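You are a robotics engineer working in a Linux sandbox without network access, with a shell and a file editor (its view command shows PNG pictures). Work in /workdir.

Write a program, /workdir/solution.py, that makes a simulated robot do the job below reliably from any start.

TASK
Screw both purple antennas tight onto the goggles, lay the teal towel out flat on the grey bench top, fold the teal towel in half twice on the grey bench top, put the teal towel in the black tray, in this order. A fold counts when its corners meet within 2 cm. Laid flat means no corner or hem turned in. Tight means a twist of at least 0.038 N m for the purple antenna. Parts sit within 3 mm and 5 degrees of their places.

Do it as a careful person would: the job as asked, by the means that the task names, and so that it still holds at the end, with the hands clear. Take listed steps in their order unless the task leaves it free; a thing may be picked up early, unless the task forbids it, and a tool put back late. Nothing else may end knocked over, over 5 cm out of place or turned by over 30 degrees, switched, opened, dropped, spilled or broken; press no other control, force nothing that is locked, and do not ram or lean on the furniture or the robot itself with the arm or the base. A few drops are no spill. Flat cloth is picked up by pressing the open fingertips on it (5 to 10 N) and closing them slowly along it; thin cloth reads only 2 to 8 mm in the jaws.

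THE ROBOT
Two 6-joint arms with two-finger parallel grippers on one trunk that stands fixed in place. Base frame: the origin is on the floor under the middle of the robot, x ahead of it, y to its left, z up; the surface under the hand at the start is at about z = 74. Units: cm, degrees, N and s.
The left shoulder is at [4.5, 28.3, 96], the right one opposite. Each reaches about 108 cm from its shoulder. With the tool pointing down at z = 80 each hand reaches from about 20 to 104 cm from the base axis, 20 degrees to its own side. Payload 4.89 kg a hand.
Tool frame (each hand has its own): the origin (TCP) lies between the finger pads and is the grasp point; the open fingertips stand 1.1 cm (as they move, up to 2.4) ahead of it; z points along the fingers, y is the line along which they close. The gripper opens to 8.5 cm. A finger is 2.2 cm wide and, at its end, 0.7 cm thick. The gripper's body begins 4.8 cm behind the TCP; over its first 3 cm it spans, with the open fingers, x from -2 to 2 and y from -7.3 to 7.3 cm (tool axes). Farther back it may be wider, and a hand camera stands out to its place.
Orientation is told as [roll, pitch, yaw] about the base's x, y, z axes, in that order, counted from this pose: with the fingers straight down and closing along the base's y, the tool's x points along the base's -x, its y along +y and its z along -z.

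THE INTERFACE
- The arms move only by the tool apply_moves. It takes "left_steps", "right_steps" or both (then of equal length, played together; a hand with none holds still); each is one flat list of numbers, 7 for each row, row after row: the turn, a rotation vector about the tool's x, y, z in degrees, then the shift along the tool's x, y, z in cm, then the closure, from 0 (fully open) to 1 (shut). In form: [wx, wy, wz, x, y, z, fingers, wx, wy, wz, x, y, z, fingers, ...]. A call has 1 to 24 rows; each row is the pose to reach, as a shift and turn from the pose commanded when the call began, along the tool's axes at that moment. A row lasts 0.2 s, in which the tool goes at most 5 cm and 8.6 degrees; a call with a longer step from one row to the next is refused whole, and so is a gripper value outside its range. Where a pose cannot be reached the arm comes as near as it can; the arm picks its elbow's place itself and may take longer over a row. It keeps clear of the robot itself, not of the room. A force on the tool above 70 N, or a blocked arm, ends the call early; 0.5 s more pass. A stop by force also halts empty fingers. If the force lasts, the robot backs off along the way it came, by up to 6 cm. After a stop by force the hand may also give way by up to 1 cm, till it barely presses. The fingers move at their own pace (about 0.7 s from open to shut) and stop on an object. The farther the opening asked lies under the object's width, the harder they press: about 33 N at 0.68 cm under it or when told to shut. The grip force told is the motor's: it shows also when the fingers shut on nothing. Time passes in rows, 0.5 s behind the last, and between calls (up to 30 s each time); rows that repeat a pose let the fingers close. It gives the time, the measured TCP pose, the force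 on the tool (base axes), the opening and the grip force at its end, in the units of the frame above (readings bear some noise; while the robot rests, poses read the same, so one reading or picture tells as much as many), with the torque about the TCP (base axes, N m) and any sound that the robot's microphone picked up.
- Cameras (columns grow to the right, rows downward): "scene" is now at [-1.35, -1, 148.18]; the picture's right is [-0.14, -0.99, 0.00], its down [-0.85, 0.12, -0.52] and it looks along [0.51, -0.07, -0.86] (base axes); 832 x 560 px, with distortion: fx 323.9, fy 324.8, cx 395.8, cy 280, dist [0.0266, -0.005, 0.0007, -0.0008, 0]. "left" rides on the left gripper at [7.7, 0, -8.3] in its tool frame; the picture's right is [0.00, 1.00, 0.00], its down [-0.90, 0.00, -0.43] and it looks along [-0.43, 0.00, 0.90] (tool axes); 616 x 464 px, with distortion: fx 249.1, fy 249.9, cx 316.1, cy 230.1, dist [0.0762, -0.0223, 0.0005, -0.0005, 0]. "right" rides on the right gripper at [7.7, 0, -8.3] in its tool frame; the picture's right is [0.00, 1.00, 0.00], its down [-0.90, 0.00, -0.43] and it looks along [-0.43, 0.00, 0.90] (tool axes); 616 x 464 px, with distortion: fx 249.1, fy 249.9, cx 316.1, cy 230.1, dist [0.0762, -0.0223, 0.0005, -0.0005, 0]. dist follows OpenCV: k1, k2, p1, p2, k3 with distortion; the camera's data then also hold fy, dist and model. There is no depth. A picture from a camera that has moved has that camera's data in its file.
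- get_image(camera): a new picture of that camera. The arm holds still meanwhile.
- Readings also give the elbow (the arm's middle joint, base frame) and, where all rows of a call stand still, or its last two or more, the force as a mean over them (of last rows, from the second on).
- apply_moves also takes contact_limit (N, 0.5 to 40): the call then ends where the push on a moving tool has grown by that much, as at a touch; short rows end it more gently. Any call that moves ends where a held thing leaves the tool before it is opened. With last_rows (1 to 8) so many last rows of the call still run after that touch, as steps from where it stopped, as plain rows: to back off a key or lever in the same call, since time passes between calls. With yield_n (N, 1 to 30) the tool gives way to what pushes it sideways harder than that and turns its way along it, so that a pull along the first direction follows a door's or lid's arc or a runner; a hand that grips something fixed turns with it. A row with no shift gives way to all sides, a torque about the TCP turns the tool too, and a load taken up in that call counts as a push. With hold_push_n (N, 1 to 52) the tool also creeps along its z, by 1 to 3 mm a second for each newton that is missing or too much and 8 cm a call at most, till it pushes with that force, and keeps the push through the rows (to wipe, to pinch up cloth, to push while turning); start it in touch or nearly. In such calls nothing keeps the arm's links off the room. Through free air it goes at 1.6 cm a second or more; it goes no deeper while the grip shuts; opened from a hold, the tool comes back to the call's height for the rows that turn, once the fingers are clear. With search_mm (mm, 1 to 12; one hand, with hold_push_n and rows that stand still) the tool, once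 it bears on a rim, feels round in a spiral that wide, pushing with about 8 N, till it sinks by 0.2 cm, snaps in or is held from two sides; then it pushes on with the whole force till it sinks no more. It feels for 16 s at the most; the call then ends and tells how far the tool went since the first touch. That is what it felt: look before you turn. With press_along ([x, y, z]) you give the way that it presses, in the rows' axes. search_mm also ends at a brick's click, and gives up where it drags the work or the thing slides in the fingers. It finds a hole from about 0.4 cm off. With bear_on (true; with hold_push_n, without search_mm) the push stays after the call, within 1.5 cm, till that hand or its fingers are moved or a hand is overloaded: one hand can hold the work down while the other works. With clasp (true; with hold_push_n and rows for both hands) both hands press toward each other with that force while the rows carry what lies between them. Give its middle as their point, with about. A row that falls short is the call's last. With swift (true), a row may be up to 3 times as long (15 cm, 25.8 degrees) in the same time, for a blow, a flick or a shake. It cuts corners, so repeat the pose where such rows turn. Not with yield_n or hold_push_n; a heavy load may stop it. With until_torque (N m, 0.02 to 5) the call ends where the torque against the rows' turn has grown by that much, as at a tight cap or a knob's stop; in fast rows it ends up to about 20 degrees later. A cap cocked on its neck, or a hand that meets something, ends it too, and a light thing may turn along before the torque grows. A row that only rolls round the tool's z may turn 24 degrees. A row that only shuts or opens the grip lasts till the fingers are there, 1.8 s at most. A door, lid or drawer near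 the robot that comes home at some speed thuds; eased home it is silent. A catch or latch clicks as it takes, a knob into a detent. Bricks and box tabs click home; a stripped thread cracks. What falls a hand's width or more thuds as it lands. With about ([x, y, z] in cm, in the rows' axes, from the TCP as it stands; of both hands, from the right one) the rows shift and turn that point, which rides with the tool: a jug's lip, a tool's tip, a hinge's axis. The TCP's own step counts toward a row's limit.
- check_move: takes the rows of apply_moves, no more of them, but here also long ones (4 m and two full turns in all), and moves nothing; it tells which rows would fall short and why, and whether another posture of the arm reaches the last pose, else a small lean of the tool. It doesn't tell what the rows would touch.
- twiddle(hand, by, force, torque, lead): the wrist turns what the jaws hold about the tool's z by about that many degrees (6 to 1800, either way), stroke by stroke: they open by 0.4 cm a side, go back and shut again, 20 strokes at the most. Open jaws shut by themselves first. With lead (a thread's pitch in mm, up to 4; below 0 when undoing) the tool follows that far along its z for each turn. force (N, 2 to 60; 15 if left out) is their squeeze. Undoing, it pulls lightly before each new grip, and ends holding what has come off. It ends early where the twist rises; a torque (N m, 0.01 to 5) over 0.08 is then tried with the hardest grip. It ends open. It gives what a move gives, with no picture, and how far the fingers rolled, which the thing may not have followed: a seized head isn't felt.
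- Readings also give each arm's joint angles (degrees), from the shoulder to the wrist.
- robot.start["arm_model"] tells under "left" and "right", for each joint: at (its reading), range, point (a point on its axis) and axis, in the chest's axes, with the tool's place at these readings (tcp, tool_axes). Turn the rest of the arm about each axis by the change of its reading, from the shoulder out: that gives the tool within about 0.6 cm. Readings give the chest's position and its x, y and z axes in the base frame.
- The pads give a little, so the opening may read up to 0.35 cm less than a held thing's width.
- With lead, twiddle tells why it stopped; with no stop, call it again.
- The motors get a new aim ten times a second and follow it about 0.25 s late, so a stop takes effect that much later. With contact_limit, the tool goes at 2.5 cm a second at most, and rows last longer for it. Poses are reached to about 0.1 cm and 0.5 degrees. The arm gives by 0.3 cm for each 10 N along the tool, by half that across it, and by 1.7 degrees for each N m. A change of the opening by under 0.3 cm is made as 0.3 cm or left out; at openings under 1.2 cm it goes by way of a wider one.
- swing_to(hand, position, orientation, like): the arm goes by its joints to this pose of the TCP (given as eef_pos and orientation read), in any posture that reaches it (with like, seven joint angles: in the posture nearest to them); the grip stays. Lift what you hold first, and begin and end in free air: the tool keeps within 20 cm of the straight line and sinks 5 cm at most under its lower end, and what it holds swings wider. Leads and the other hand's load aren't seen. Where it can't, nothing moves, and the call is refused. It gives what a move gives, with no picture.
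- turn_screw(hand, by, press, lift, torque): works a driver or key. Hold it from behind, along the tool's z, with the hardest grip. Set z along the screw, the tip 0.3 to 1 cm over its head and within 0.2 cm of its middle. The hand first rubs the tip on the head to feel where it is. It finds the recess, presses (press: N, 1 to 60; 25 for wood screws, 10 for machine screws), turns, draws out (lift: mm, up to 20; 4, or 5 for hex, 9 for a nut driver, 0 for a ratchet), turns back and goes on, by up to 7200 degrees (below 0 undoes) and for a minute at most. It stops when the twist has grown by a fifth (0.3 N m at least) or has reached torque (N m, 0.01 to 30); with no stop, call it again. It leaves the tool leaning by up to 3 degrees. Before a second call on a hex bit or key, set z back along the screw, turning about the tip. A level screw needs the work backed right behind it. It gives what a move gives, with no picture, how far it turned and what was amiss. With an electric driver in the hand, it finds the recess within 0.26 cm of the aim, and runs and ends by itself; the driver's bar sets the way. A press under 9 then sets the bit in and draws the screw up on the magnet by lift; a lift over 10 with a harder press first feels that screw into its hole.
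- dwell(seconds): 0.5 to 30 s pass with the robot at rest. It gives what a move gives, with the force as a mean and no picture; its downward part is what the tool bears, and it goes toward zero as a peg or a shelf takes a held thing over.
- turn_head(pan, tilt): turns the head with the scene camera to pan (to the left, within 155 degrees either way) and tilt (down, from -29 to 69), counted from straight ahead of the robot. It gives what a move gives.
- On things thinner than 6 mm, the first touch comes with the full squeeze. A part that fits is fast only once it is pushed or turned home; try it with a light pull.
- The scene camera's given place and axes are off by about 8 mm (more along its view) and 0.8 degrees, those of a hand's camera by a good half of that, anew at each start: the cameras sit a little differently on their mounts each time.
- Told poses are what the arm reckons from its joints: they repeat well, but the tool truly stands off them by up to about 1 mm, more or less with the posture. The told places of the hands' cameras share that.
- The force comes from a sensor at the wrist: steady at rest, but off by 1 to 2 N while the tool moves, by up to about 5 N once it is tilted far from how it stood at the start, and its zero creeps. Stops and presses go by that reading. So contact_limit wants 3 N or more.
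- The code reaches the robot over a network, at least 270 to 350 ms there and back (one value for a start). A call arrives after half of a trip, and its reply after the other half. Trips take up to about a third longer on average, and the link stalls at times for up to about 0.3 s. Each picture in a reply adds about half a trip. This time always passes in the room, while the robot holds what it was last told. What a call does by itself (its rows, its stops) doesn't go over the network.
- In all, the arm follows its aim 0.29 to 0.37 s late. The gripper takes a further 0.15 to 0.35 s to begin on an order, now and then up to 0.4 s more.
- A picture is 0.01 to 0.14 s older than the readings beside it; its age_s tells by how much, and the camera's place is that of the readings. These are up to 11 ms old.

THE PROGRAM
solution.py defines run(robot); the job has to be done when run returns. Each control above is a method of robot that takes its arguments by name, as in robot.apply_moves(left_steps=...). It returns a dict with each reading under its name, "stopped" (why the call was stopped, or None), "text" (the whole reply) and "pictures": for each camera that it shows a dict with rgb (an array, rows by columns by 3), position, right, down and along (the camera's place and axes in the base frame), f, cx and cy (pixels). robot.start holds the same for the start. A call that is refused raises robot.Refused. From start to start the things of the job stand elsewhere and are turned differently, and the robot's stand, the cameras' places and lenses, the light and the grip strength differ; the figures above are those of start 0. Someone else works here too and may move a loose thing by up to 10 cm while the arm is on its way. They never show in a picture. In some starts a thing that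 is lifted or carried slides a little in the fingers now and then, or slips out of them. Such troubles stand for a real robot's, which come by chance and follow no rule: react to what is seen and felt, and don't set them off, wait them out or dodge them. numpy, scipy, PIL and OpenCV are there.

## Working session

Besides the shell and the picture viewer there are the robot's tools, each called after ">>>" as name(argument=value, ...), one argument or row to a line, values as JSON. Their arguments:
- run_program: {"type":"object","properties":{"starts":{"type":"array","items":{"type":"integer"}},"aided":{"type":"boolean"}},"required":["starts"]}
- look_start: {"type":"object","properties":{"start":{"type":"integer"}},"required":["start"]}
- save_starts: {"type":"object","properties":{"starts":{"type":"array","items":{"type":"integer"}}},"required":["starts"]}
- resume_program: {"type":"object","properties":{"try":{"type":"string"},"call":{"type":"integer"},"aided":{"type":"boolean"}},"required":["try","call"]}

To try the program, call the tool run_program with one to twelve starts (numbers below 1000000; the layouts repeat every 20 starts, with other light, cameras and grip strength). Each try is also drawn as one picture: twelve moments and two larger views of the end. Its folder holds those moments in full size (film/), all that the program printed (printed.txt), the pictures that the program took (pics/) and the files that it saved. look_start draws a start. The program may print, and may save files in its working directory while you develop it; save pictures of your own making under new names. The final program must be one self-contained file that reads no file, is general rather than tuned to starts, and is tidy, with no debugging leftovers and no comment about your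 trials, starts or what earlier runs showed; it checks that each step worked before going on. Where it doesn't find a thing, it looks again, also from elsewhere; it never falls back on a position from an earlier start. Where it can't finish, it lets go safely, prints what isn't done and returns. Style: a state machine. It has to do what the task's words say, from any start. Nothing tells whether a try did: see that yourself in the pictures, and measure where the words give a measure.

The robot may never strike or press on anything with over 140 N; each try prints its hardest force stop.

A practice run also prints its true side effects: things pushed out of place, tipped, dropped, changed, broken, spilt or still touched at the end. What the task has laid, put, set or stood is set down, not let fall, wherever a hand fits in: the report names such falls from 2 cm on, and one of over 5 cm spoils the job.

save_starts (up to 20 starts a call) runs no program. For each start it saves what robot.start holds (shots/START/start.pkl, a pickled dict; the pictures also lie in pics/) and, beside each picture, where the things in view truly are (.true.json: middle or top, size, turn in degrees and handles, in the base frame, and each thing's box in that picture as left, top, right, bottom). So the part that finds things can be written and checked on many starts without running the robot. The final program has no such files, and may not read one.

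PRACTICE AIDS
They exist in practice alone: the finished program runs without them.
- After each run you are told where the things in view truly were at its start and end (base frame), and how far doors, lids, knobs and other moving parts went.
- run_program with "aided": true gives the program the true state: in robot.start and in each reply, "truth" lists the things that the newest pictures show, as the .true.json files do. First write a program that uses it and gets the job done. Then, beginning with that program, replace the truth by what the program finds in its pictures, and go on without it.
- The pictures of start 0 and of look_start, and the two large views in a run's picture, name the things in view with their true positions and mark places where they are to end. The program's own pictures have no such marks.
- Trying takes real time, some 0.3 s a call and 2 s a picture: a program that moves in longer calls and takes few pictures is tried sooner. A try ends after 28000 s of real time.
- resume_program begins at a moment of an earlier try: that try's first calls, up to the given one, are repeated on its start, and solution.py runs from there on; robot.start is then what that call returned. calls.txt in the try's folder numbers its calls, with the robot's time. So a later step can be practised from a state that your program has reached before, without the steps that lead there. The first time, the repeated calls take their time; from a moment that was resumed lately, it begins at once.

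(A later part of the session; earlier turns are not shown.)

>>> run_program(
  starts=[3,10,11,13,15,16,17,9,1,0,7,6],
  aided=true,
)

```text
start 3: the program ran to its end; ended at 294 s after 133 calls; force stops 1, the hardest at 70 N; side effects: none; picture: runs/044_start3/film.png
truly, at the start (base frame, cm): video goggles middle [45.1, -24.2, 76.6], turned 64.0 degrees; purple antenna middle [64.5, -30.9, 74.8], turned -63.0 degrees; purple antenna middle [68.3, -25.8, 74.8], turned 150.0 degrees; teal towel middle [61.2, -1.1, 76.6], its own corners [[60.4, 1.2, 74.3], [52.7, -9.6, 74.7], [68.4, -9.6, 74.8], [55.0, 10.9, 76.0]], 23% lying open; grey bench top top [64.9, 16.0, 74.0], turned -90.0 degrees; black tray top [48.9, -51.8, 74.4], turned -90.0 degrees; antenna holder middle [58.9, -29.0, 74.9], turned -90.0 degrees; black tray middle [48.9, -51.8, 75.7], turned -90.0 degrees
truly, at the end (base frame, cm): video goggles middle [45.1, -24.2, 76.6], turned 64.0 degrees; purple antenna middle [64.5, -30.9, 74.8], turned -63.0 degrees; purple antenna middle [68.3, -25.8, 74.8], turned 150.0 degrees; teal towel middle [53.1, 16.2, 74.5], its own corners [[41.2, -4.6, 74.3], [66.4, -5.8, 74.5], [69.1, 36.5, 74.9], [41.9, 38.6, 74.3]], 92% lying open; grey bench top top [64.9, 16.0, 74.0], turned -90.0 degrees; antenna holder middle [58.9, -29.0, 74.9], turned -90.0 degrees; orange club t-shirt middle [82.8, 77.1, 77.5], its own corners (two of the hem, then the upper outer ends) [[74.7, 77.5, 74.2], [82.3, 79.3, 74.1], [84.4, 67.2, 74.1], [76.7, 84.3, 74.3]], the middle of its top edge [91.9, 71.8, 74.2], 17% lying open
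slow

start 10: the program ran to its end; ended at 301 s after 136 calls; force stops 1, the hardest at 70 N; side effects: none; picture: runs/044_start10/film.png
truly, at the start (base frame, cm): video goggles middle [47.6, -18.3, 76.6], turned -73.0 degrees; purple antenna middle [70.5, -28.8, 74.8], turned 92.0 degrees; purple antenna middle [62.9, -32.0, 74.8], turned -2.0 degrees; teal towel middle [59.3, 8.0, 76.6], its own corners [[56.9, 11.1, 74.3], [52.6, -2.2, 74.7], [64.9, 13.5, 74.4], [52.4, 19.3, 74.3]], 25% lying open; grey bench top top [69.9, 21.0, 74.0], turned -90.0 degrees; black tray top [53.9, -46.8, 74.4], turned -90.0 degrees; antenna holder middle [63.9, -24.0, 74.9], turned -90.0 degrees; black tray middle [53.9, -46.8, 75.7], turned -90.0 degrees
truly, at the end (base frame, cm): video goggles middle [47.6, -18.3, 76.6], turned -73.0 degrees; purple antenna middle [70.5, -28.8, 74.8], turned 92.0 degrees; purple antenna middle [62.9, -32.0, 74.8], turned -2.0 degrees; teal towel middle [49.1, -42.7, 76.2], its own corners [[39.3, -36.4, 78.5], [40.7, -36.1, 74.7], [40.4, -36.5, 74.7], [40.5, -35.8, 78.2]], 23% lying open; grey bench top top [69.9, 21.0, 74.0], turned -90.0 degrees; black tray middle [53.6, -46.5, 75.7], turned -90.0 degrees; antenna holder middle [63.9, -24.0, 74.9], turned -90.0 degrees; folded orange t-shirt middle [54.4, 83.2, 77.1], turned -89.0 degrees
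done 1

start 11: the program ran to its end; ended at 280 s after 136 calls; force stops 1, the hardest at 70 N; side effects: none; picture: runs/044_start11/film.png
truly, at the start (base frame, cm): video goggles middle [46.4, -28.5, 76.6], turned -39.0 degrees; purple antenna middle [67.4, -41.8, 74.8], turned 39.0 degrees; purple antenna middle [60.3, -33.3, 74.8], turned 178.0 degrees; teal towel middle [56.3, -2.4, 76.4], its own corners [[55.4, 1.5, 74.3], [49.9, -11.6, 74.5], [63.7, -10.6, 77.6], [49.2, 11.2, 74.3]], 25% lying open; grey bench top top [69.9, 11.0, 74.0], turned -90.0 degrees; black tray top [53.9, -56.8, 74.4], turned -90.0 degrees; antenna holder middle [63.9, -34.0, 74.9], turned -90.0 degrees; black tray middle [53.9, -56.8, 75.7], turned -90.0 degrees
truly, at the end (base frame, cm): video goggles middle [46.4, -28.5, 76.6], turned -39.0 degrees; purple antenna middle [67.4, -41.8, 74.8], turned 39.0 degrees; purple antenna middle [60.3, -33.3, 74.8], turned 178.0 degrees; teal towel middle [54.6, 10.5, 74.3], its own corners [[44.4, 30.1, 74.3], [70.5, 31.1, 74.5], [69.0, -10.8, 75.5], [40.4, -11.1, 74.3]], 94% lying open; grey bench top top [69.9, 11.0, 74.0], turned -90.0 degrees; antenna holder middle [63.9, -34.0, 74.9], turned -90.0 degrees
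slow

start 13: the program ran to its end; ended at 387 s after 175 calls; force stops 1, the hardest at 70 N; side effects: none; picture: runs/044_start13/film.png
truly, at the start (base frame, cm): video goggles middle [43.9, -18.8, 76.6], turned 122.0 degrees; purple antenna middle [66.5, -29.8, 74.8], turned 18.0 degrees; purple antenna middle [67.0, -21.3, 74.8], turned 93.0 degrees; teal towel middle [55.8, 8.0, 76.5], its own corners [[54.5, 11.2, 74.3], [48.4, -1.1, 74.6], [63.2, -0.5, 75.5], [49.0, 21.0, 74.3]], 25% lying open; grey bench top top [64.9, 21.0, 74.0], turned -90.0 degrees; black tray top [48.9, -46.8, 74.4], turned -90.0 degrees; antenna holder middle [58.9, -24.0, 74.9], turned -90.0 degrees; black tray middle [48.9, -46.8, 75.7], turned -90.0 degrees
truly, at the end (base frame, cm): video goggles middle [43.9, -18.8, 76.6], turned 122.0 degrees; purple antenna middle [66.5, -29.8, 74.8], turned 18.0 degrees; purple antenna middle [67.0, -21.3, 74.8], turned 93.0 degrees; teal towel middle [45.3, -42.6, 76.2], its own corners [[35.0, -37.1, 75.3], [36.4, -36.3, 76.8], [34.9, -36.3, 76.2], [35.0, -36.9, 75.8]], 22% lying open; grey bench top top [64.9, 21.0, 74.0], turned -90.0 degrees; black tray top [48.8, -46.7, 74.4], turned -90.0 degrees; black tray middle [48.8, -46.7, 75.7], turned -90.0 degrees; antenna holder middle [58.9, -24.0, 74.9], turned -90.0 degrees; folded orange t-shirt middle [49.4, 83.2, 77.1], turned -89.0 degrees
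done 3

start 15: the program ran to its end; ended at 339 s after 153 calls; force stops 0; side effects: none; picture: runs/044_start15/film.png
truly, at the start (base frame, cm): video goggles middle [31.9, -14.1, 76.6], turned 59.0 degrees; purple antenna middle [37.7, -31.7, 74.8], turned -1.0 degrees; purple antenna middle [30.6, -32.5, 74.8], turned 91.0 degrees; teal towel middle [50.1, 7.8, 76.4], its own corners [[48.9, 10.1, 74.3], [41.2, -0.4, 74.9], [56.9, -1.1, 77.0], [43.2, 17.7, 74.3]], 25% lying open; grey bench top top [54.9, 21.0, 74.0], turned -90.0 degrees; black tray top [38.9, -46.8, 74.4], turned -90.0 degrees; antenna holder middle [48.9, -24.0, 74.9], turned -90.0 degrees; black tray middle [38.9, -46.8, 75.7], turned -90.0 degrees
truly, at the end (base frame, cm): video goggles middle [31.9, -14.1, 76.6], turned 59.0 degrees; purple antenna middle [37.7, -31.7, 74.8], turned -1.0 degrees; purple antenna middle [30.6, -32.5, 74.8], turned 91.0 degrees; teal towel middle [33.0, -43.2, 76.2], its own corners [[24.8, -36.0, 76.4], [24.2, -35.9, 77.0], [24.2, -36.9, 75.3], [25.6, -35.3, 78.5]], 23% lying open; grey bench top top [54.9, 21.0, 74.0], turned -90.0 degrees; black tray middle [38.2, -46.4, 75.7], turned -90.0 degrees; antenna holder middle [48.9, -24.0, 74.9], turned -90.0 degrees; folded orange t-shirt middle [40.2, 83.7, 75.0], turned -91.0 degrees
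done 4

start 16: the program ran to its end; ended at 281 s after 135 calls; force stops 2, the hardest at 70 N; side effects: none; picture: runs/044_start16/film.png
truly, at the start (base frame, cm): video goggles middle [39.0, -25.7, 76.6], turned 105.0 degrees; purple antenna middle [56.0, -24.4, 74.8], turned -120.0 degrees; purple antenna middle [48.7, -41.6, 74.8], turned 94.0 degrees; teal towel middle [45.8, -9.3, 76.7], its own corners [[45.2, -7.4, 74.3], [36.9, -17.2, 74.8], [54.7, -9.9, 76.0], [40.6, 4.2, 74.3]], 23% lying open; grey bench top top [59.9, 11.0, 74.0], turned -90.0 degrees; black tray top [43.9, -56.8, 74.4], turned -90.0 degrees; black tray middle [43.9, -56.8, 75.7], turned -90.0 degrees; antenna holder middle [53.9, -34.0, 74.9], turned -90.0 degrees
truly, at the end (base frame, cm): video goggles middle [39.0, -25.7, 76.6], turned 105.0 degrees; purple antenna middle [56.0, -24.4, 74.8], turned -120.0 degrees; purple antenna middle [48.7, -41.6, 74.8], turned 94.0 degrees; teal towel middle [39.5, -52.7, 76.1], its own corners [[31.4, -45.9, 75.8], [29.6, -45.9, 74.9], [29.6, -46.7, 74.7], [30.2, -46.1, 77.6]], 24% lying open; grey bench top top [59.9, 11.0, 74.0], turned -90.0 degrees; black tray top [43.5, -56.4, 74.4], turned -90.0 degrees; black tray middle [43.5, -56.4, 75.7], turned -90.0 degrees; antenna holder middle [53.9, -34.0, 74.9], turned -90.0 degrees; folded orange t-shirt middle [44.3, 73.2, 77.1], turned -89.0 degrees; folded orange t-shirt middle [45.2, 73.7, 75.0], turned -91.0 degrees
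done 5

start 17: the program ran to its end; ended at 431 s after 208 calls; force stops 4, the hardest at 70 N; side effects: none; picture: runs/044_start17/film.png
truly, at the start (base frame, cm): video goggles middle [35.4, -25.6, 76.6], turned 1.0 degrees; purple antenna middle [46.6, -14.6, 74.8], turned 60.0 degrees; purple antenna middle [57.6, -21.0, 74.8], turned 7.0 degrees; teal towel middle [53.0, -1.1, 76.6], its own corners [[52.4, 1.2, 74.3], [44.0, -9.0, 74.7], [60.8, -0.2, 75.3], [49.3, 14.2, 74.3]], 25% lying open; grey bench top top [59.9, 21.0, 74.0], turned -90.0 degrees; black tray top [43.9, -46.8, 74.4], turned -90.0 degrees; antenna holder middle [53.9, -24.0, 74.9], turned -90.0 degrees; black tray middle [43.9, -46.8, 75.7], turned -90.0 degrees
truly, at the end (base frame, cm): video goggles middle [35.4, -25.6, 76.6], turned 1.0 degrees; purple antenna middle [46.6, -14.6, 74.8], turned 60.0 degrees; purple antenna middle [57.6, -21.0, 74.8], turned 7.0 degrees; teal towel middle [39.1, -43.2, 76.2], its own corners [[32.0, -36.2, 76.2], [31.9, -36.2, 75.1], [31.4, -36.2, 74.7], [30.6, -36.8, 78.0]], 21% lying open; grey bench top top [59.9, 21.0, 74.0], turned -90.0 degrees; black tray top [43.7, -46.6, 74.4], turned -90.0 degrees; black tray middle [43.7, -46.6, 75.7], turned -90.0 degrees; antenna holder middle [53.9, -24.0, 74.9], turned -90.0 degrees; folded orange t-shirt middle [44.3, 83.2, 77.1], turned -89.0 degrees; folded orange t-shirt middle [45.2, 83.7, 75.0], turned -91.0 degrees
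done 6

start 9: the program ran to its end; ended at 352 s after 164 calls; force stops 0; side effects: none; picture: runs/044_start9/film.png
truly, at the start (base frame, cm): video goggles middle [41.3, -12.8, 76.6], turned 125.0 degrees; purple antenna middle [65.5, -11.7, 74.8], turned -101.0 degrees; purple antenna middle [65.2, -23.1, 74.8], turned -47.0 degrees; teal towel middle [59.8, 7.8, 76.5], its own corners [[59.6, 10.8, 74.3], [50.8, 0.2, 74.6], [67.2, 10.9, 75.0], [56.1, 22.1, 74.3]], 24% lying open; grey bench top top [64.9, 26.0, 74.0], turned -90.0 degrees; black tray top [48.9, -41.8, 74.4], turned -90.0 degrees; antenna holder middle [58.9, -19.0, 74.9], turned -90.0 degrees; black tray middle [48.9, -41.8, 75.7], turned -90.0 degrees
truly, at the end (base frame, cm): video goggles middle [41.3, -12.8, 76.6], turned 125.0 degrees; purple antenna middle [65.5, -11.7, 74.8], turned -101.0 degrees; purple antenna middle [65.2, -23.1, 74.8], turned -47.0 degrees; teal towel middle [44.9, -39.8, 75.9], its own corners [[37.5, -31.3, 74.9], [34.7, -32.9, 75.3], [35.0, -32.9, 74.7], [43.1, -40.8, 74.6]], 26% lying open; grey bench top top [64.9, 26.0, 74.0], turned -90.0 degrees; black tray middle [48.7, -41.7, 75.7], turned -90.0 degrees; antenna holder middle [58.9, -19.0, 74.9], turned -90.0 degrees
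done 7

start 1: the program ran to its end; ended at 375 s after 168 calls; force stops 0; side effects: none; picture: runs/044_start1/film.png
truly, at the start (base frame, cm): video goggles middle [41.7, -35.2, 76.6], turned 88.0 degrees; purple antenna middle [50.4, -43.4, 74.8], turned 168.0 degrees; purple antenna middle [33.3, -27.5, 74.8], turned -95.0 degrees; teal towel middle [51.1, -10.5, 76.5], its own corners [[49.5, -8.0, 74.3], [43.7, -19.6, 74.9], [57.8, -6.9, 74.3], [43.0, 0.7, 74.3]], 24% lying open; grey bench top top [59.9, 11.0, 74.0], turned -90.0 degrees; black tray top [43.9, -56.8, 74.4], turned -90.0 degrees; antenna holder middle [53.9, -34.0, 74.9], turned -90.0 degrees; black tray middle [43.9, -56.8, 75.7], turned -90.0 degrees
truly, at the end (base frame, cm): video goggles middle [41.7, -35.2, 76.6], turned 88.0 degrees; purple antenna middle [50.4, -43.3, 74.8], turned 168.0 degrees; purple antenna middle [33.3, -27.5, 74.8], turned -95.0 degrees; teal towel middle [39.5, -53.9, 76.0], its own corners [[31.0, -47.5, 78.2], [29.9, -46.7, 75.0], [29.9, -46.3, 75.4], [31.4, -46.6, 76.2]], 24% lying open; grey bench top top [59.9, 11.0, 74.0], turned -90.0 degrees; black tray top [43.9, -56.7, 74.4], turned -90.0 degrees; black tray middle [43.9, -56.7, 75.7], turned -90.0 degrees; antenna holder middle [53.9, -34.0, 74.9], turned -90.0 degrees; folded orange t-shirt middle [44.3, 73.2, 77.1], turned -89.0 degrees; folded orange t-shirt middle [45.2, 73.7, 75.0], turned -91.0 degrees
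done 8

start 0: the program ran to its end; ended at 352 s after 167 calls; force stops 0; side effects: none; picture: runs/044_start0/film.png
truly, at the start (base frame, cm): video goggles middle [31.5, -10.3, 76.6], turned 123.0 degrees; purple antenna middle [56.8, -22.8, 74.8], turned 45.0 degrees; purple antenna middle [51.7, -28.4, 74.8], turned 152.0 degrees; teal towel middle [47.5, 4.2, 76.1], its own corners [[45.8, 6.1, 74.3], [38.9, -5.5, 74.7], [64.9, 5.4, 74.3], [40.1, 15.3, 75.2]], 32% lying open; grey bench top top [54.9, 26.0, 74.0], turned -90.0 degrees; black tray top [38.9, -41.8, 74.4], turned -90.0 degrees; antenna holder middle [48.9, -19.0, 74.9], turned -90.0 degrees; black tray middle [38.9, -41.8, 75.7], turned -90.0 degrees
truly, at the end (base frame, cm): video goggles middle [31.5, -10.3, 76.6], turned 123.0 degrees; purple antenna middle [56.8, -22.8, 74.8], turned 45.0 degrees; purple antenna middle [51.7, -28.4, 74.8], turned 152.0 degrees; teal towel middle [34.1, -39.3, 76.1], its own corners [[25.4, -31.4, 75.3], [25.0, -31.6, 75.7], [26.9, -33.0, 77.3], [25.0, -31.5, 74.7]], 26% lying open; grey bench top top [54.9, 26.0, 74.0], turned -90.0 degrees; black tray middle [38.9, -41.8, 75.7], turned -90.0 degrees; antenna holder middle [48.9, -19.0, 74.9], turned -90.0 degrees
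done 9

start 7: the program ran to its end; ended at 137 s after 74 calls; force stops 1, the hardest at 70 N; side effects: none; picture: runs/044_start7/film.png
truly, at the start (base frame, cm): video goggles middle [40.3, -16.4, 76.6], turned -66.0 degrees; purple antenna middle [61.2, -15.4, 74.8], turned -148.0 degrees; purple antenna middle [63.6, -30.1, 74.8], turned 36.0 degrees; teal towel middle [56.4, -2.0, 76.4], its own corners [[54.9, 0.9, 74.3], [48.9, -10.9, 75.0], [63.9, -0.2, 74.3], [48.6, 9.6, 74.3]], 24% lying open; grey bench top top [64.9, 21.0, 74.0], turned -90.0 degrees; black tray top [48.9, -46.8, 74.4], turned -90.0 degrees; antenna holder middle [58.9, -24.0, 74.9], turned -90.0 degrees; black tray middle [48.9, -46.8, 75.7], turned -90.0 degrees
truly, at the end (base frame, cm): video goggles middle [40.3, -16.4, 76.6], turned -66.0 degrees; teal towel middle [42.2, 33.5, 74.8], its own corners [[61.5, 28.0, 74.7], [41.0, 6.9, 74.3], [50.3, 47.2, 74.3], [39.0, 52.7, 76.1]], 58% lying open; grey bench top top [64.9, 21.0, 74.0], turned -90.0 degrees; folded orange t-shirt middle [49.4, 83.2, 77.1], turned -89.0 degrees; antenna holder middle [58.9, -24.0, 74.9], turned -90.0 degrees; folded orange t-shirt middle [50.2, 83.7, 75.0], turned -91.0 degrees
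setback 0 the fingers met something on their way d

start 6: the program ran to its end; ended at 386 s after 183 calls; force stops 2, the hardest at 70 N; side effects: none; picture: runs/044_start6/film.png
truly, at the start (base frame, cm): video goggles middle [35.1, -13.2, 76.6], turned -1.0 degrees; purple antenna middle [56.4, -17.9, 74.8], turned -121.0 degrees; purple antenna middle [54.5, -13.9, 74.8], turned -132.0 degrees; teal towel middle [47.1, 2.4, 76.3], its own corners [[46.2, 4.3, 74.3], [39.3, -5.7, 74.6], [57.4, -4.8, 77.1], [40.4, 15.1, 74.3]], 24% lying open; grey bench top top [54.9, 26.0, 74.0], turned -90.0 degrees; black tray top [38.9, -41.8, 74.4], turned -90.0 degrees; antenna holder middle [48.9, -19.0, 74.9], turned -90.0 degrees; black tray middle [38.9, -41.8, 75.7], turned -90.0 degrees
truly, at the end (base frame, cm): video goggles middle [35.1, -13.2, 76.6], turned -1.0 degrees; purple antenna middle [56.4, -17.9, 74.8], turned -121.0 degrees; purple antenna middle [54.5, -13.9, 74.8], turned -132.0 degrees; teal towel middle [34.7, -37.6, 76.3], its own corners [[25.8, -31.2, 75.2], [24.8, -34.2, 74.7], [24.8, -33.5, 76.0], [26.0, -31.5, 74.7]], 22% lying open; grey bench top top [54.9, 26.0, 74.0], turned -90.0 degrees; black tray middle [38.7, -41.6, 75.7], turned -90.0 degrees; antenna holder middle [48.9, -19.0, 74.9], turned -90.0 degrees
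done 11
```

```bash
cd /workdir; for s in 3 10 11 13 15 16 17 9 1 0 7 6; do echo "== $s"; grep -E "^(START|FLIP|LAID|FOLD2|DRAG|SGRIP|STOWED|NOOK|JIG|SETB)" runs/044_start$s/log.txt | sed -E 's/ \(0\.[0-9]+, [0-9.]+\) F.*//' | cut -c1-130; done
```

```text
== 3
== 10
START C(0.2 -0.1 0.3) D(0.1 0.2 0.9) B(-29.0 0.3 0.9) A(-29.6 0.0 0.3) max 29.8
FLIP C(-0.3 0.1 0.3) D(-0.3 0.4 0.9) B(5.7 5.0 0.6) A(4.7 5.7 1.2) max 7.7
LAID C(-0.3 0.2 0.3) D(-0.2 0.4 0.9) B(-1.8 1.7 4.3) A(-2.6 2.1 4.7) max 3.0
FOLD2 C(-0.3 0.2 0.3) D(-0.2 0.5 0.9) B(-0.8 1.0 2.7) A(-0.5 1.6 2.7) max 1.4
SGRIP C(-1.2 1.1 4.2) D(-1.0 1.5 4.7) B(-1.2 1.2 5.3) A(-1.4 1.7 5.5) max 0.6
STOWED C(-0.8 1.0 2.6) D(-0.6 1.2 3.1) B(-0.8 1.0 3.8) A(-1.1 1.7 4.1) max 0.7
NOOK C(-6.2 4.7 1.0) D(-5.5 5.3 1.2) B(-6.1 5.8 4.9) A(-5.8 6.9 4.8) max 2.2
JIG C(-0.2 0.5 0.7) D(0.2 0.8 0.7) B(-0.1 -0.6 4.5) A(0.5 0.6 4.2) max 1.4
== 11
SETBACK a move was stopped: stopped in row 14 (right hand): the held thing left the tool; the commanded pose is now the measured o
== 13
START C(0.1 -0.3 0.4) D(0.7 0.1 0.6) B(-28.3 -0.2 1.1) A(-29.6 -0.7 0.6) max 30.4
FLIP C(-0.1 0.7 0.3) D(0.6 1.0 0.6) B(6.6 3.3 1.2) A(5.1 6.3 1.0) max 7.6
LAID C(-0.1 0.7 0.3) D(0.7 1.1 0.6) B(-0.3 1.1 3.0) A(-1.9 2.6 2.8) max 2.9
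FOLD2 C(-0.1 0.7 0.3) D(0.7 1.1 0.5) B(2.1 0.9 1.3) A(1.0 3.0 2.1) max 2.6
SGRIP C(-0.1 1.9 3.4) D(0.5 2.0 3.3) B(1.2 0.4 4.8) A(0.1 2.6 7.1) max 2.5
STOWED C(-1.7 1.1 2.0) D(-1.1 1.3 1.6) B(-1.0 -0.9 3.4) A(-1.4 1.9 5.8) max 2.8
NOOK C(-6.4 4.1 1.3) D(-6.0 4.1 1.7) B(-4.2 3.2 1.8) A(-4.8 5.6 3.1) max 2.5
JIG C(-0.8 -0.0 1.3) D(-0.6 0.0 1.8) B(0.0 -0.0 2.2) A(-0.2 1.5 2.8) max 1.6
== 15
START C(0.1 -0.2 0.3) D(0.6 0.0 1.0) B(-28.5 -0.0 0.9) A(-29.5 -0.4 0.4) max 30.0
FLIP C(-0.4 0.0 0.3) D(0.3 0.4 0.9) B(5.2 4.9 0.9) A(4.5 5.9 1.1) max 7.6
LAID C(-0.3 0.1 0.3) D(0.4 0.4 0.9) B(-1.4 1.4 3.4) A(-0.8 1.3 3.1) max 2.0
FOLD2 C(-0.3 0.1 0.3) D(0.4 0.4 0.9) B(0.7 2.0 2.0) A(-0.1 2.4 2.6) max 2.3
SGRIP C(-1.0 1.2 3.7) D(0.1 1.4 4.0) B(0.1 2.0 5.1) A(-1.1 1.9 6.6) max 1.3
STOWED C(-1.3 0.4 2.5) D(-0.4 0.6 3.0) B(-0.3 1.3 3.8) A(-1.4 1.8 5.3) max 1.6
NOOK C(-5.0 5.0 1.9) D(-3.6 5.1 2.8) B(-3.1 7.7 1.8) A(-3.8 7.7 3.4) max 3.3
JIG C(-0.5 -0.7 1.3) D(0.5 -0.7 3.0) B(0.3 -0.1 2.4) A(0.9 0.8 4.5) max 2.1
== 16
START C(0.2 -0.2 0.3) D(0.3 -0.2 1.0) B(-28.4 0.3 0.9) A(-29.3 -0.3 0.3) max 29.6
FLIP C(0.1 0.2 0.3) D(0.2 0.2 0.9) B(5.3 4.2 0.5) A(4.6 5.1 1.5) max 6.7
LAID C(0.1 0.2 0.3) D(0.3 0.2 0.9) B(-0.5 0.8 2.3) A(-1.2 1.6 3.2) max 2.0
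FOLD2 C(0.1 0.2 0.3) D(0.3 0.2 0.9) B(-1.2 -0.1 2.2) A(-2.2 -0.4 3.2) max 2.6
SGRIP C(-0.6 0.8 2.5) D(-0.6 0.8 4.4) B(-1.4 1.1 6.0) A(-1.8 1.8 6.9) max 1.5
STOWED C(-0.4 0.0 1.1) D(-0.3 0.0 3.0) B(-1.3 0.4 5.0) A(-1.9 1.5 6.3) max 2.1
NOOK C(-6.0 3.8 0.7) D(-5.4 3.7 1.1) B(-4.7 5.5 4.2) A(-6.0 5.8 4.8) max 2.2
JIG C(-0.4 -0.3 0.7) D(0.4 -0.3 0.9) B(0.3 1.5 1.8) A(0.2 0.3 3.6) max 2.0
== 17
SETBACK a move was stopped: stopped in row 9 (left hand): the held thing left the tool; the commanded pose is now the measured one
START C(0.3 -0.4 0.5) D(0.4 -0.2 1.1) B(-27.8 -1.0 0.9) A(-29.3 -0.6 0.3) max 29.7
FLIP C(0.0 0.7 0.4) D(0.4 1.0 0.9) B(6.4 3.9 0.7) A(5.2 4.9 1.1) max 7.2
LAID C(0.0 0.7 0.4) D(0.4 1.0 0.9) B(-0.3 1.6 2.7) A(-1.7 2.4 4.2) max 2.5
FOLD2 C(0.0 0.7 0.3) D(0.4 1.0 0.9) B(-0.1 1.4 1.7) A(-1.5 1.7 3.0) max 2.0
SGRIP C(-1.0 1.5 3.8) D(-0.6 1.6 4.5) B(-1.1 1.5 5.8) A(-1.9 2.3 6.3) max 1.5
STOWED C(-1.9 0.1 0.7) D(-0.5 0.8 3.0) B(-1.0 0.7 4.4) A(-2.1 1.6 5.3) max 1.7
NOOK C(-4.7 5.2 0.7) D(-4.2 5.7 1.0) B(-4.2 7.2 2.9) A(-5.7 7.5 4.2) max 2.5
JIG C(-0.1 1.5 0.7) D(-0.1 2.0 1.1) B(-0.2 2.1 2.2) A(-0.6 0.6 4.0) max 1.5
== 9
START C(0.1 -0.3 0.3) D(0.3 -0.0 1.1) B(-28.7 0.3 1.0) A(-29.6 0.0 0.6) max 29.9
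FLIP C(-0.2 0.6 0.3) D(0.1 0.6 0.9) B(6.6 4.0 0.7) A(4.7 6.1 1.1) max 7.6
LAID C(-0.1 0.6 0.3) D(0.1 0.6 0.9) B(-0.2 1.1 1.9) A(-20.0 13.5 0.7) max 23.9
FOLD2 C(-0.1 0.6 0.3) D(0.1 0.6 0.9) B(2.2 3.1 0.7) A(-20.0 13.5 0.7) max 24.5
DRAG C(0.7 1.4 0.3) D(0.9 1.4 0.9) B(2.9 4.0 0.6) A(-19.9 13.5 0.7) max 24.7
SGRIP C(-0.1 3.1 2.7) D(0.1 2.8 3.5) B(1.6 3.4 3.8) A(-19.6 12.9 0.7) max 23.2
STOWED C(-1.6 1.0 1.1) D(-1.3 0.7 1.9) B(0.2 1.2 2.2) A(-11.2 8.7 0.6) max 13.6
NOOK C(-3.2 5.7 0.7) D(-3.2 5.5 1.2) B(-0.1 7.7 0.7) A(-12.1 15.1 0.6) max 14.2
JIG C(-1.6 0.1 0.7) D(-1.6 -0.2 1.3) B(0.0 2.6 0.9) A(-9.5 8.2 0.6) max 11.5
== 1
START C(0.4 -0.2 0.3) D(0.2 -0.4 0.8) B(-28.4 -0.4 0.9) A(-29.2 -0.1 0.3) max 29.6
FLIP C(0.2 0.5 0.3) D(0.1 0.3 0.8) B(5.9 3.5 0.3) A(4.9 5.2 1.3) max 6.9
LAID C(0.3 0.6 0.3) D(0.3 0.5 0.8) B(-0.5 1.4 1.9) A(-1.2 2.0 3.8) max 2.2
FOLD2 C(0.2 0.6 0.3) D(0.2 0.5 0.9) B(-0.1 2.4 1.6) A(-1.2 2.1 4.0) max 2.2
SGRIP C(-0.6 1.2 2.3) D(-0.9 1.0 3.9) B(-1.2 2.4 4.3) A(-1.6 2.9 7.1) max 2.1
STOWED C(-0.7 0.3 0.9) D(-0.8 0.2 2.5) B(-1.3 1.6 2.9) A(-1.8 2.0 5.6) max 2.1
NOOK C(-4.3 5.3 0.8) D(-3.7 5.4 1.1) B(-4.9 7.0 2.5) A(-5.5 7.1 5.0) max 2.5
JIG C(-0.4 -0.0 1.0) D(0.0 0.0 1.4) B(-0.4 1.5 2.2) A(-1.3 1.0 4.2) max 1.6
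== 0
START C(0.6 -0.3 0.3) D(0.3 0.1 0.9) B(-28.4 -0.2 1.2) A(-29.0 -0.4 0.7) max 29.6
FLIP C(0.2 -0.0 0.3) D(0.1 0.3 0.9) B(8.2 3.9 0.8) A(6.6 3.6 1.2) max 9.0
LAID C(0.2 0.1 0.3) D(0.1 0.4 0.9) B(-0.2 0.6 3.0) A(-1.4 1.1 2.5) max 1.9
FOLD2 C(0.2 0.1 0.3) D(0.1 0.3 0.9) B(-0.1 -1.1 1.2) A(-2.6 -1.3 2.0) max 3.1
SGRIP C(-1.0 0.4 3.8) D(-1.3 0.5 4.3) B(-1.4 0.3 3.0) A(-3.0 1.9 5.9) max 2.4
STOWED C(-0.8 1.1 2.6) D(-1.1 1.2 3.1) B(-1.2 0.8 1.9) A(-2.6 2.9 4.6) max 2.5
NOOK C(-3.7 5.9 0.7) D(-3.2 6.8 1.3) B(-3.0 5.9 1.3) A(-5.3 7.7 4.5) max 2.9
JIG C(-0.2 0.1 0.7) D(-0.1 0.5 1.3) B(-0.3 0.1 1.7) A(-1.6 2.1 3.3) max 2.4
== 7
SETBACK a move was stopped: stopped in row 6 (right hand): the held thing left the tool; the commanded pose is now the measured on
SETBACK the fingers met something on their way down t 114.1 [31.36, 51.97, 76.4] [-0.4, 0.2, -55.9] F [0.2, 0.1, 0.6] w 5.05 gf 0.
SETBACK the fingers met something on their way down t 136.0 [31.43, 52.07, 76.72] [-0.1, -0.1, -54.2] F [-0.1, -0.1, 0.4] w 5.05 g
== 6
START C(0.4 -0.2 0.9) D(0.2 0.1 2.1) B(-28.3 -0.3 1.2) A(-29.3 -0.3 0.3) max 29.7
FLIP C(0.0 -0.0 0.6) D(0.0 0.5 1.7) B(6.2 4.6 0.8) A(4.8 5.7 1.2) max 7.7
LAID C(0.0 0.1 0.4) D(0.2 0.5 1.1) B(-0.4 0.8 2.4) A(-1.7 1.8 3.7) max 2.5
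FOLD2 C(0.0 0.1 0.7) D(0.1 0.5 1.5) B(-2.5 -2.8 0.3) A(-3.5 -1.9 2.2) max 4.3
SGRIP C(-3.2 0.8 2.4) D(-2.7 0.4 4.4) B(-2.7 -0.2 4.2) A(-3.4 0.5 5.1) max 1.1
STOWED C(-2.1 2.1 1.5) D(-1.5 2.0 3.3) B(-1.5 1.3 3.3) A(-2.2 2.2 4.0) max 1.1
NOOK C(-6.4 6.7 0.7) D(-4.9 6.7 2.0) B(-6.5 4.2 1.2) A(-7.2 5.0 3.1) max 2.9
JIG C(-0.2 1.1 0.7) D(0.1 0.9 1.2) B(-2.9 -0.0 0.7) A(-2.2 -0.0 2.0) max 3.2
```

```bash
cd /workdir; grep -h -E "^STOP.*70 N" runs/04[2-4]_start*/log.txt | sed -E 's/.*in row ([0-9]+) \(([a-z]+) hand.*t: ([0-9.]+) \| left_eef_pos: (\[[^]]*\]) \| left_orientation: (\[[^]]*\]) \| left_ft_force: (\[[^]]*\]).*left_gripper_width: ([0-9.]+).*left_joint angles: (\[[^]]*\]).*right_eef_pos: (\[[^]]*\]) \| right_orientation: (\[[^]]*\]).*/\1 \2 t\3 \4 \5 \6 w\7 \8 R \9/' | cut -c1-220; grep -B3 -A3 -E "^STOP.*70 N" runs/044_start16/log.txt | cut -c1-900
```

```text
11 left t89.6 [37.54, 51.59, 76.43] [0.0, 0.0, 102.8] [0.6, 0.5, 1.1] w0.21 [-40.9, 10.4, 0.0, 151.0, 161.4, 90.0, 62.0] R [61.06, 16.73, 76.47]
10 left t90.3 [36.75, 49.38, 76.4] [0.2, 0.1, 106.6] [-1.3, -2.4, 9.2] w0.28 [-38.5, 9.2, 0.0, 153.0, 162.0, 90.0, 68.0] R [58.96, 14.37, 76.46]
10 left t87.7 [36.07, 54.57, 76.4] [-0.1, 0.0, 103.2] [0.2, -0.7, 3.0] w0.2 [-47.0, 10.1, 0.0, 151.7, 161.8, 90.0, 56.2] R [60.99, 20.08, 76.39]
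11 left t83.8 [34.91, 43.96, 76.44] [0.2, 0.0, 106.4] [0.0, 0.0, -0.1] w0.29 [-31.4, 6.3, 0.0, 157.2, 163.3, 90.0, 75.1] R [58.3, 9.09, 76.51]
11 left t84.6 [34.84, 42.84, 76.54] [0.0, 0.0, 109.1] [2.3, 1.3, 1.6] w0.31 [-29.4, 5.8, 0.0, 157.5, 163.3, 90.0, 79.8] R [59.31, 8.81, 76.4]
10 left t124.8 [35.65, 45.48, 76.64] [0.0, 0.0, 98.9] [1.9, 0.3, 0.1] w0.32 [-33.4, 6.8, 0.0, 155.8, 162.6, 90.0, 65.5] R [59.04, 9.98, 76.4]
10 left t157.6 [37.91, 45.27, 76.41] [-0.2, 0.0, -44.9] [-2.2, -1.2, 9.1] w0.24 [-30.5, 9.6, 0.0, 152.4, 161.8, 90.0, -75.4] R [39.19, 3.17, 76.4]
10 left t234.7 [40.36, 43.23, 76.4] [0.1, 0.0, -45.4] [4.8, 1.5, 6.0] w0.47 [-25.0, 11.8, 0.0, 148.9, 160.8, 90.0, -70.5] R [40.53, 1.13, 76.43]
12 left t124.5 [36.72, 55.97, 76.44] [0.0, 0.0, 115.5] [0.3, -1.0, 0.5] w0.2 [-47.9, 11.2, 0.0, 149.8, 161.0, 90.0, 67.7] R [61.12, 20.79, 76.41]
10 left t124.5 [38.41, 32.3, 76.67] [-0.2, 0.1, -57.6] [-1.2, 0.4, 1.5] w0.36 [-6.7, 10.5, 0.0, 149.6, 159.8, 90.0, -64.3] R [60.72, -1.9, 76.37]
10 left t81.6 [38.36, 39.7, 76.89] [-0.3, 0.0, 108.8] [7.7, 2.6, 7.0] w0.23 [-20.3, 8.6, 0.0, 152.0, 161.0, 90.0, 88.4] R [59.56, 3.72, 76.45]
10 left t126.8 [36.33, 49.49, 76.4] [0.2, 0.1, 114.6] [-0.9, -3.2, 27.7] w0.32 [-39.3, 8.9, 0.0, 153.6, 162.3, 90.0, 75.3] R [58.47, 15.19, 76.45]
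10 left t83.5 [35.26, 43.97, 76.56] [0.2, 0.0, 104.8] [2.2, 1.1, 2.5] w0.43 [-31.0, 6.3, 0.0, 156.7, 162.8, 90.1, 73.8] R [58.25, 9.05, 76.5]
10 left t124.6 [34.23, 41.06, 76.39] [-0.1, 0.0, -51.8] [0.2, -0.7, 19.1] w0.48 [-26.4, 5.6, 0.0, 158.5, 163.9, 90.0, -78.2] R [58.59, 10.01, 76.38]
2 left t126.2 [34.05, 41.04, 76.47] [-0.9, 0.2, -51.8] [-3.8, -1.5, -3.7] w0.48 [-26.6, 4.9, 0.0, 158.2, 162.2, 90.0, -78.3] R [58.6, 10.05, 76.39]
16 left t167.4 [36.26, 39.88, 76.41] [-0.1, 0.1, -19.4] [0.0, 0.4, 0.4] w0.6 [-22.2, 7.7, 0.0, 155.1, 162.7, 90.0, -41.5] R [44.95, -40.97, 104.06]
10 left t148.6 [37.14, 54.35, 76.36] [0.1, 0.0, 103.0] [0.9, -1.0, 2.2] w0.0 [-45.2, 11.0, 0.0, 150.2, 161.1, 90.0, 57.8] R [46.96, 9.87, 76.77]
11 left t270.2 [36.54, 53.3, 76.41] [0.0, 0.0, 113.2] [-0.3, -1.8, 8.5] w0.51 [-44.6, 10.0, 0.0, 151.7, 161.7, 90.0, 68.6] R [60.21, 18.59, 76.39]
11 left t87.4 [37.32, 51.47, 76.55] [0.1, 0.1, 106.2] [0.3, 0.2, 0.5] w0.21 [-41.0, 10.0, 0.0, 151.3, 161.2, 90.0, 65.2] R [60.82, 17.15, 76.48]
8 right t293.3 [42.01, 49.85, 103.99] [0.3, 0.1, -0.1] [0.2, -0.3, 0.0] w8.48 [-33.5, -19.3, 0.0, 121.0, 101.7, 90.3, -33.5] R [50.4, -46.87, 79.49]
11 left t82.4 [38.46, 37.58, 76.44] [-0.1, 0.1, -59.4] [1.9, -1.0, 2.3] w0.39 [-16.4, 10.2, 0.0, 151.2, 161.3, 90.0, -75.8] R [61.36, 4.79, 76.39]
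13 left t129.9 [37.83, 48.76, 76.42] [0.2, 0.0, 113.4] [0.8, -0.2, -0.9] w0.52 [-36.3, 10.0, 0.0, 151.6, 161.3, 90.0, 77.0] R [56.66, 12.93, 76.46]
10 right t379.9 [41.94, 49.88, 103.95] [0.2, -0.3, -0.2] [0.1, 0.2, -0.1] w8.53 [-33.8, -19.7, 0.0, 121.3, 102.0, 89.9, -34.0] R [44.43, -44.92, 79.1]
11 left t82.2 [35.44, 43.9, 76.57] [0.0, 0.0, 107.5] [2.2, 1.4, 2.6] w0.19 [-30.7, 6.5, 0.0, 156.4, 162.9, 90.0, 76.8] R [59.22, 9.59, 76.5]
2 left t83.8 [35.4, 43.88, 76.39] [0.2, 0.0, 107.5] [-1.3, -2.5, 17.3] w0.19 [-30.7, 6.9, 0.0, 156.4, 163.1, 90.0, 76.8] R [59.21, 9.61, 76.58]
11 right t274.1 [42.0, 49.95, 103.93] [0.0, 0.1, 0.1] [0.0, -0.2, -0.1] w8.47 [-33.8, -19.3, 0.0, 121.0, 101.6, 90.0, -33.7] R [39.08, -55.96, 79.15]
8 left t84.7 [34.6, 42.28, 76.55] [-0.1, 0.0, 105.6] [2.8, 1.7, 3.3] w1.48 [-28.5, 5.6, 0.0, 157.9, 163.6, 90.0, 77.1] R [56.71, 6.83, 76.39]
3 left t86.6 [34.63, 42.28, 76.64] [0.1, 0.0, 105.5] [3.8, 1.7, 5.3] w0.45 [-28.5, 5.2, 0.0, 157.7, 162.8, 90.0, 77.1] R [56.85, 6.88, 76.42]
1 left t89.0 [34.62, 42.27, 76.5] [0.4, 0.1, 105.5] [0.9, 0.6, 1.7] w0.25 [-28.4, 5.6, 0.0, 157.6, 162.9, 90.0, 77.1] R [56.88, 6.95, 76.59]
13 left t226.6 [36.98, 41.37, 76.42] [0.0, 0.0, 118.9] [1.1, 0.1, 0.8] w0.25 [-24.5, 8.5, 0.0, 154.2, 162.7, 90.0, 94.5] R [60.88, 7.43, 76.39]
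10 right t424.6 [42.02, 49.95, 103.97] [-0.1, 0.2, 0.0] [-0.7, 0.2, 0.1] w8.51 [-33.8, -19.1, 0.0, 120.8, 101.4, 90.0, -33.8] R [41.28, -44.81, 79.34]
9 left t272.5 [36.84, 44.73, 76.46] [0.1, 0.1, 114.1] [1.0, 0.2, 0.7] w0.55 [-30.7, 8.4, 0.0, 154.1, 162.4, 90.0, 83.4] R [58.53, 8.77, 76.39]
15 left t84.5 [34.32, 51.25, 76.47] [0.1, 0.0, 132.3] [0.2, 0.0, 0.3] w0.72 [-44.8, 7.0, 0.0, 156.1, 163.0, 90.0, 87.5] R [45.06, -32.22, 104.03]
13 left t149.1 [35.07, 53.16, 76.42] [0.0, 0.0, 126.1] [4.8, 3.4, 7.0] w0.33 [-46.5, 8.6, 0.0, 154.0, 162.6, 90.0, 79.6] R [57.99, 18.89, 76.4]
10 right t378.9 [42.1, 50.04, 103.97] [-0.1, 0.3, 0.1] [0.0, -0.5, 0.5] w8.49 [-33.8, -18.9, 0.0, 120.7, 101.5, 90.0, -33.8] R [34.72, -41.65, 79.34]
11 left t82.8 [36.61, 52.78, 76.42] [0.1, 0.0, 105.3] [-1.4, -1.2, 4.1] w0.33 [-43.8, 9.9, 0.0, 151.9, 161.7, 90.0, 61.5] R [59.26, 17.56, 76.42]
STATE 0 t 66 sides [51.6 23.8 39.9 19.2] misfit 11.9 creased 26.2 area 734 [1.0, 0.33]
  press ['0.00 3.4', '0.00 2.9']
  press ['-0.16 7.2', '-0.18 7.0']
STOP stopped in row 11 (left hand): the force on the tool passed its limit at 70 N (the readings are from after the stop); the commanded pose is  t: 82.2 | left_eef_pos: [35.44, 43.9, 76.57] | left_orientation: [0.0, 0.0, 107.5] | left_ft_force: [2.2, 1.4, 2.6] | left_torque: [-0.11, 0.13, 0.04] | left_gripper_width: 0.19 | left_grasp_force: 35.8 | left_joint angles: [-30.7, 6.5, 0.0, 156.4, 162.9, 90.0, 76.8] | left_elbow: [10.51, 43.8, 138.2] | right_eef_pos: [59.22, 9.59, 76.5] | right_orientation: [-0.1, 0.1, 171.2] | right_ft_force: [-0.3, -0.1, 0.0] | right_torque: [0.02, -0.04, -0.01] | right_gripper_width: 0.55 | right_grasp_force: 4.0 | right_joint angles: [33.7, 48.1, 0.0, 79.1, 127.3, 90.0, -137.5] | right_elbow: [31.9, -23.92, 124.4] | left joints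 allow a turn about the tool's z of: [250.0, -90.0] | right joints allow a turn about the tool's z of: [310.0, -30.0] | chest posit
STOP stopped in row 2 (left hand): the force on the tool passed its limit at 70 N (the readings are from after the stop); the commanded pose is n t: 83.8 | left_eef_pos: [35.4, 43.88, 76.39] | left_orientation: [0.2, 0.0, 107.5] | left_ft_force: [-1.3, -2.5, 17.3] | left_torque: [0.09, 0.06, 0.02] | left_gripper_width: 0.19 | left_grasp_force: 35.2 | left_joint angles: [-30.7, 6.9, 0.0, 156.4, 163.1, 90.0, 76.8] | left_elbow: [10.82, 43.99, 138.18] | right_eef_pos: [59.21, 9.61, 76.58] | right_orientation: [-0.1, 0.2, 171.2] | right_ft_force: [-0.7, -0.5, 0.4] | right_torque: [0.07, -0.08, -0.01] | right_gripper_width: 0.55 | right_grasp_force: 4.2 | right_joint angles: [33.7, 48.1, 0.0, 79.1, 127.3, 90.0, -137.5] | right_elbow: [31.9, -23.92, 124.4] | left joints allow a turn about the tool's z of: [250.0, -90.0] | right joints allow a turn about the tool's z of: [310.0, -30.0] | chest 
PQ right 0 1 ang 97 w 0.55 along -0.3 lat 0.1 z -2.2 t 87.0
PQ left 0 1 ang 50 w 0.19 along -0.0 lat 0.1 z 0.1 t 87.0
TAUT 41.7 -> 43.1 [0.4 0.2 0.5 1.2 1.8] [0.19, 0.31]
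--
HANG C(-11.7 1.2 37.1) D(-12.9 2.4 37.7) B(-14.7 3.5 37.5) A(-15.5 4.8 37.0) max 5.2 (0.11, 111.7) F 0.4
STOWED C(-0.4 0.0 1.1) D(-0.3 0.0 3.0) B(-1.3 0.4 5.0) A(-1.9 1.5 6.3) max 2.1 (0.22, 81.5) F 0.2
NOOK C(-6.0 3.8 0.7) D(-5.4 3.7 1.1) B(-4.7 5.5 4.2) A(-6.0 5.8 4.8) max 2.2 (0.25, 79.7) F 0.5
STOP stopped in row 11 (right hand): the force on the tool changed by as much as was asked; the commanded pose now lies on the row's line, as far t: 274.1 | left_eef_pos: [42.0, 49.95, 103.93] | left_orientation: [0.0, 0.1, 0.1] | left_ft_force: [0.0, -0.2, -0.1] | left_torque: [0.03, 0.0, 0.0] | left_gripper_width: 8.47 | left_grasp_force: 0.0 | left_joint angles: [-33.8, -19.3, 0.0, 121.0, 101.6, 90.0, -33.7] | left_elbow: [-5.29, 33.59, 136.11] | right_eef_pos: [39.08, -55.96, 79.15] | right_orientation: [-0.1, 0.0, -0.4] | right_ft_force: [-0.9, 0.1, 1.8] | right_torque: [-0.04, -0.08, -0.02] | right_gripper_width: 2.57 | right_grasp_force: 0.3 | right_joint angles: [-44.7, 7.1, 0.0, 145.6, 152.8, 90.1, -44.3] | right_elbow: [10.2, -45.18, 138.21] | right joints allow a turn about the tool's z of: [220.0, -130.0] | chest position: [0.03, -0.01, 95.99] | chest axes: [[1.0, 0.0, -0.000
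  drag z 79.2 [-1.   0.   2.2]
JIG C(-0.4 -0.3 0.7) D(0.4 -0.3 0.9) B(0.3 1.5 1.8) A(0.2 0.3 3.6) max 2.0 (0.24, 78.8) F 0.5
```

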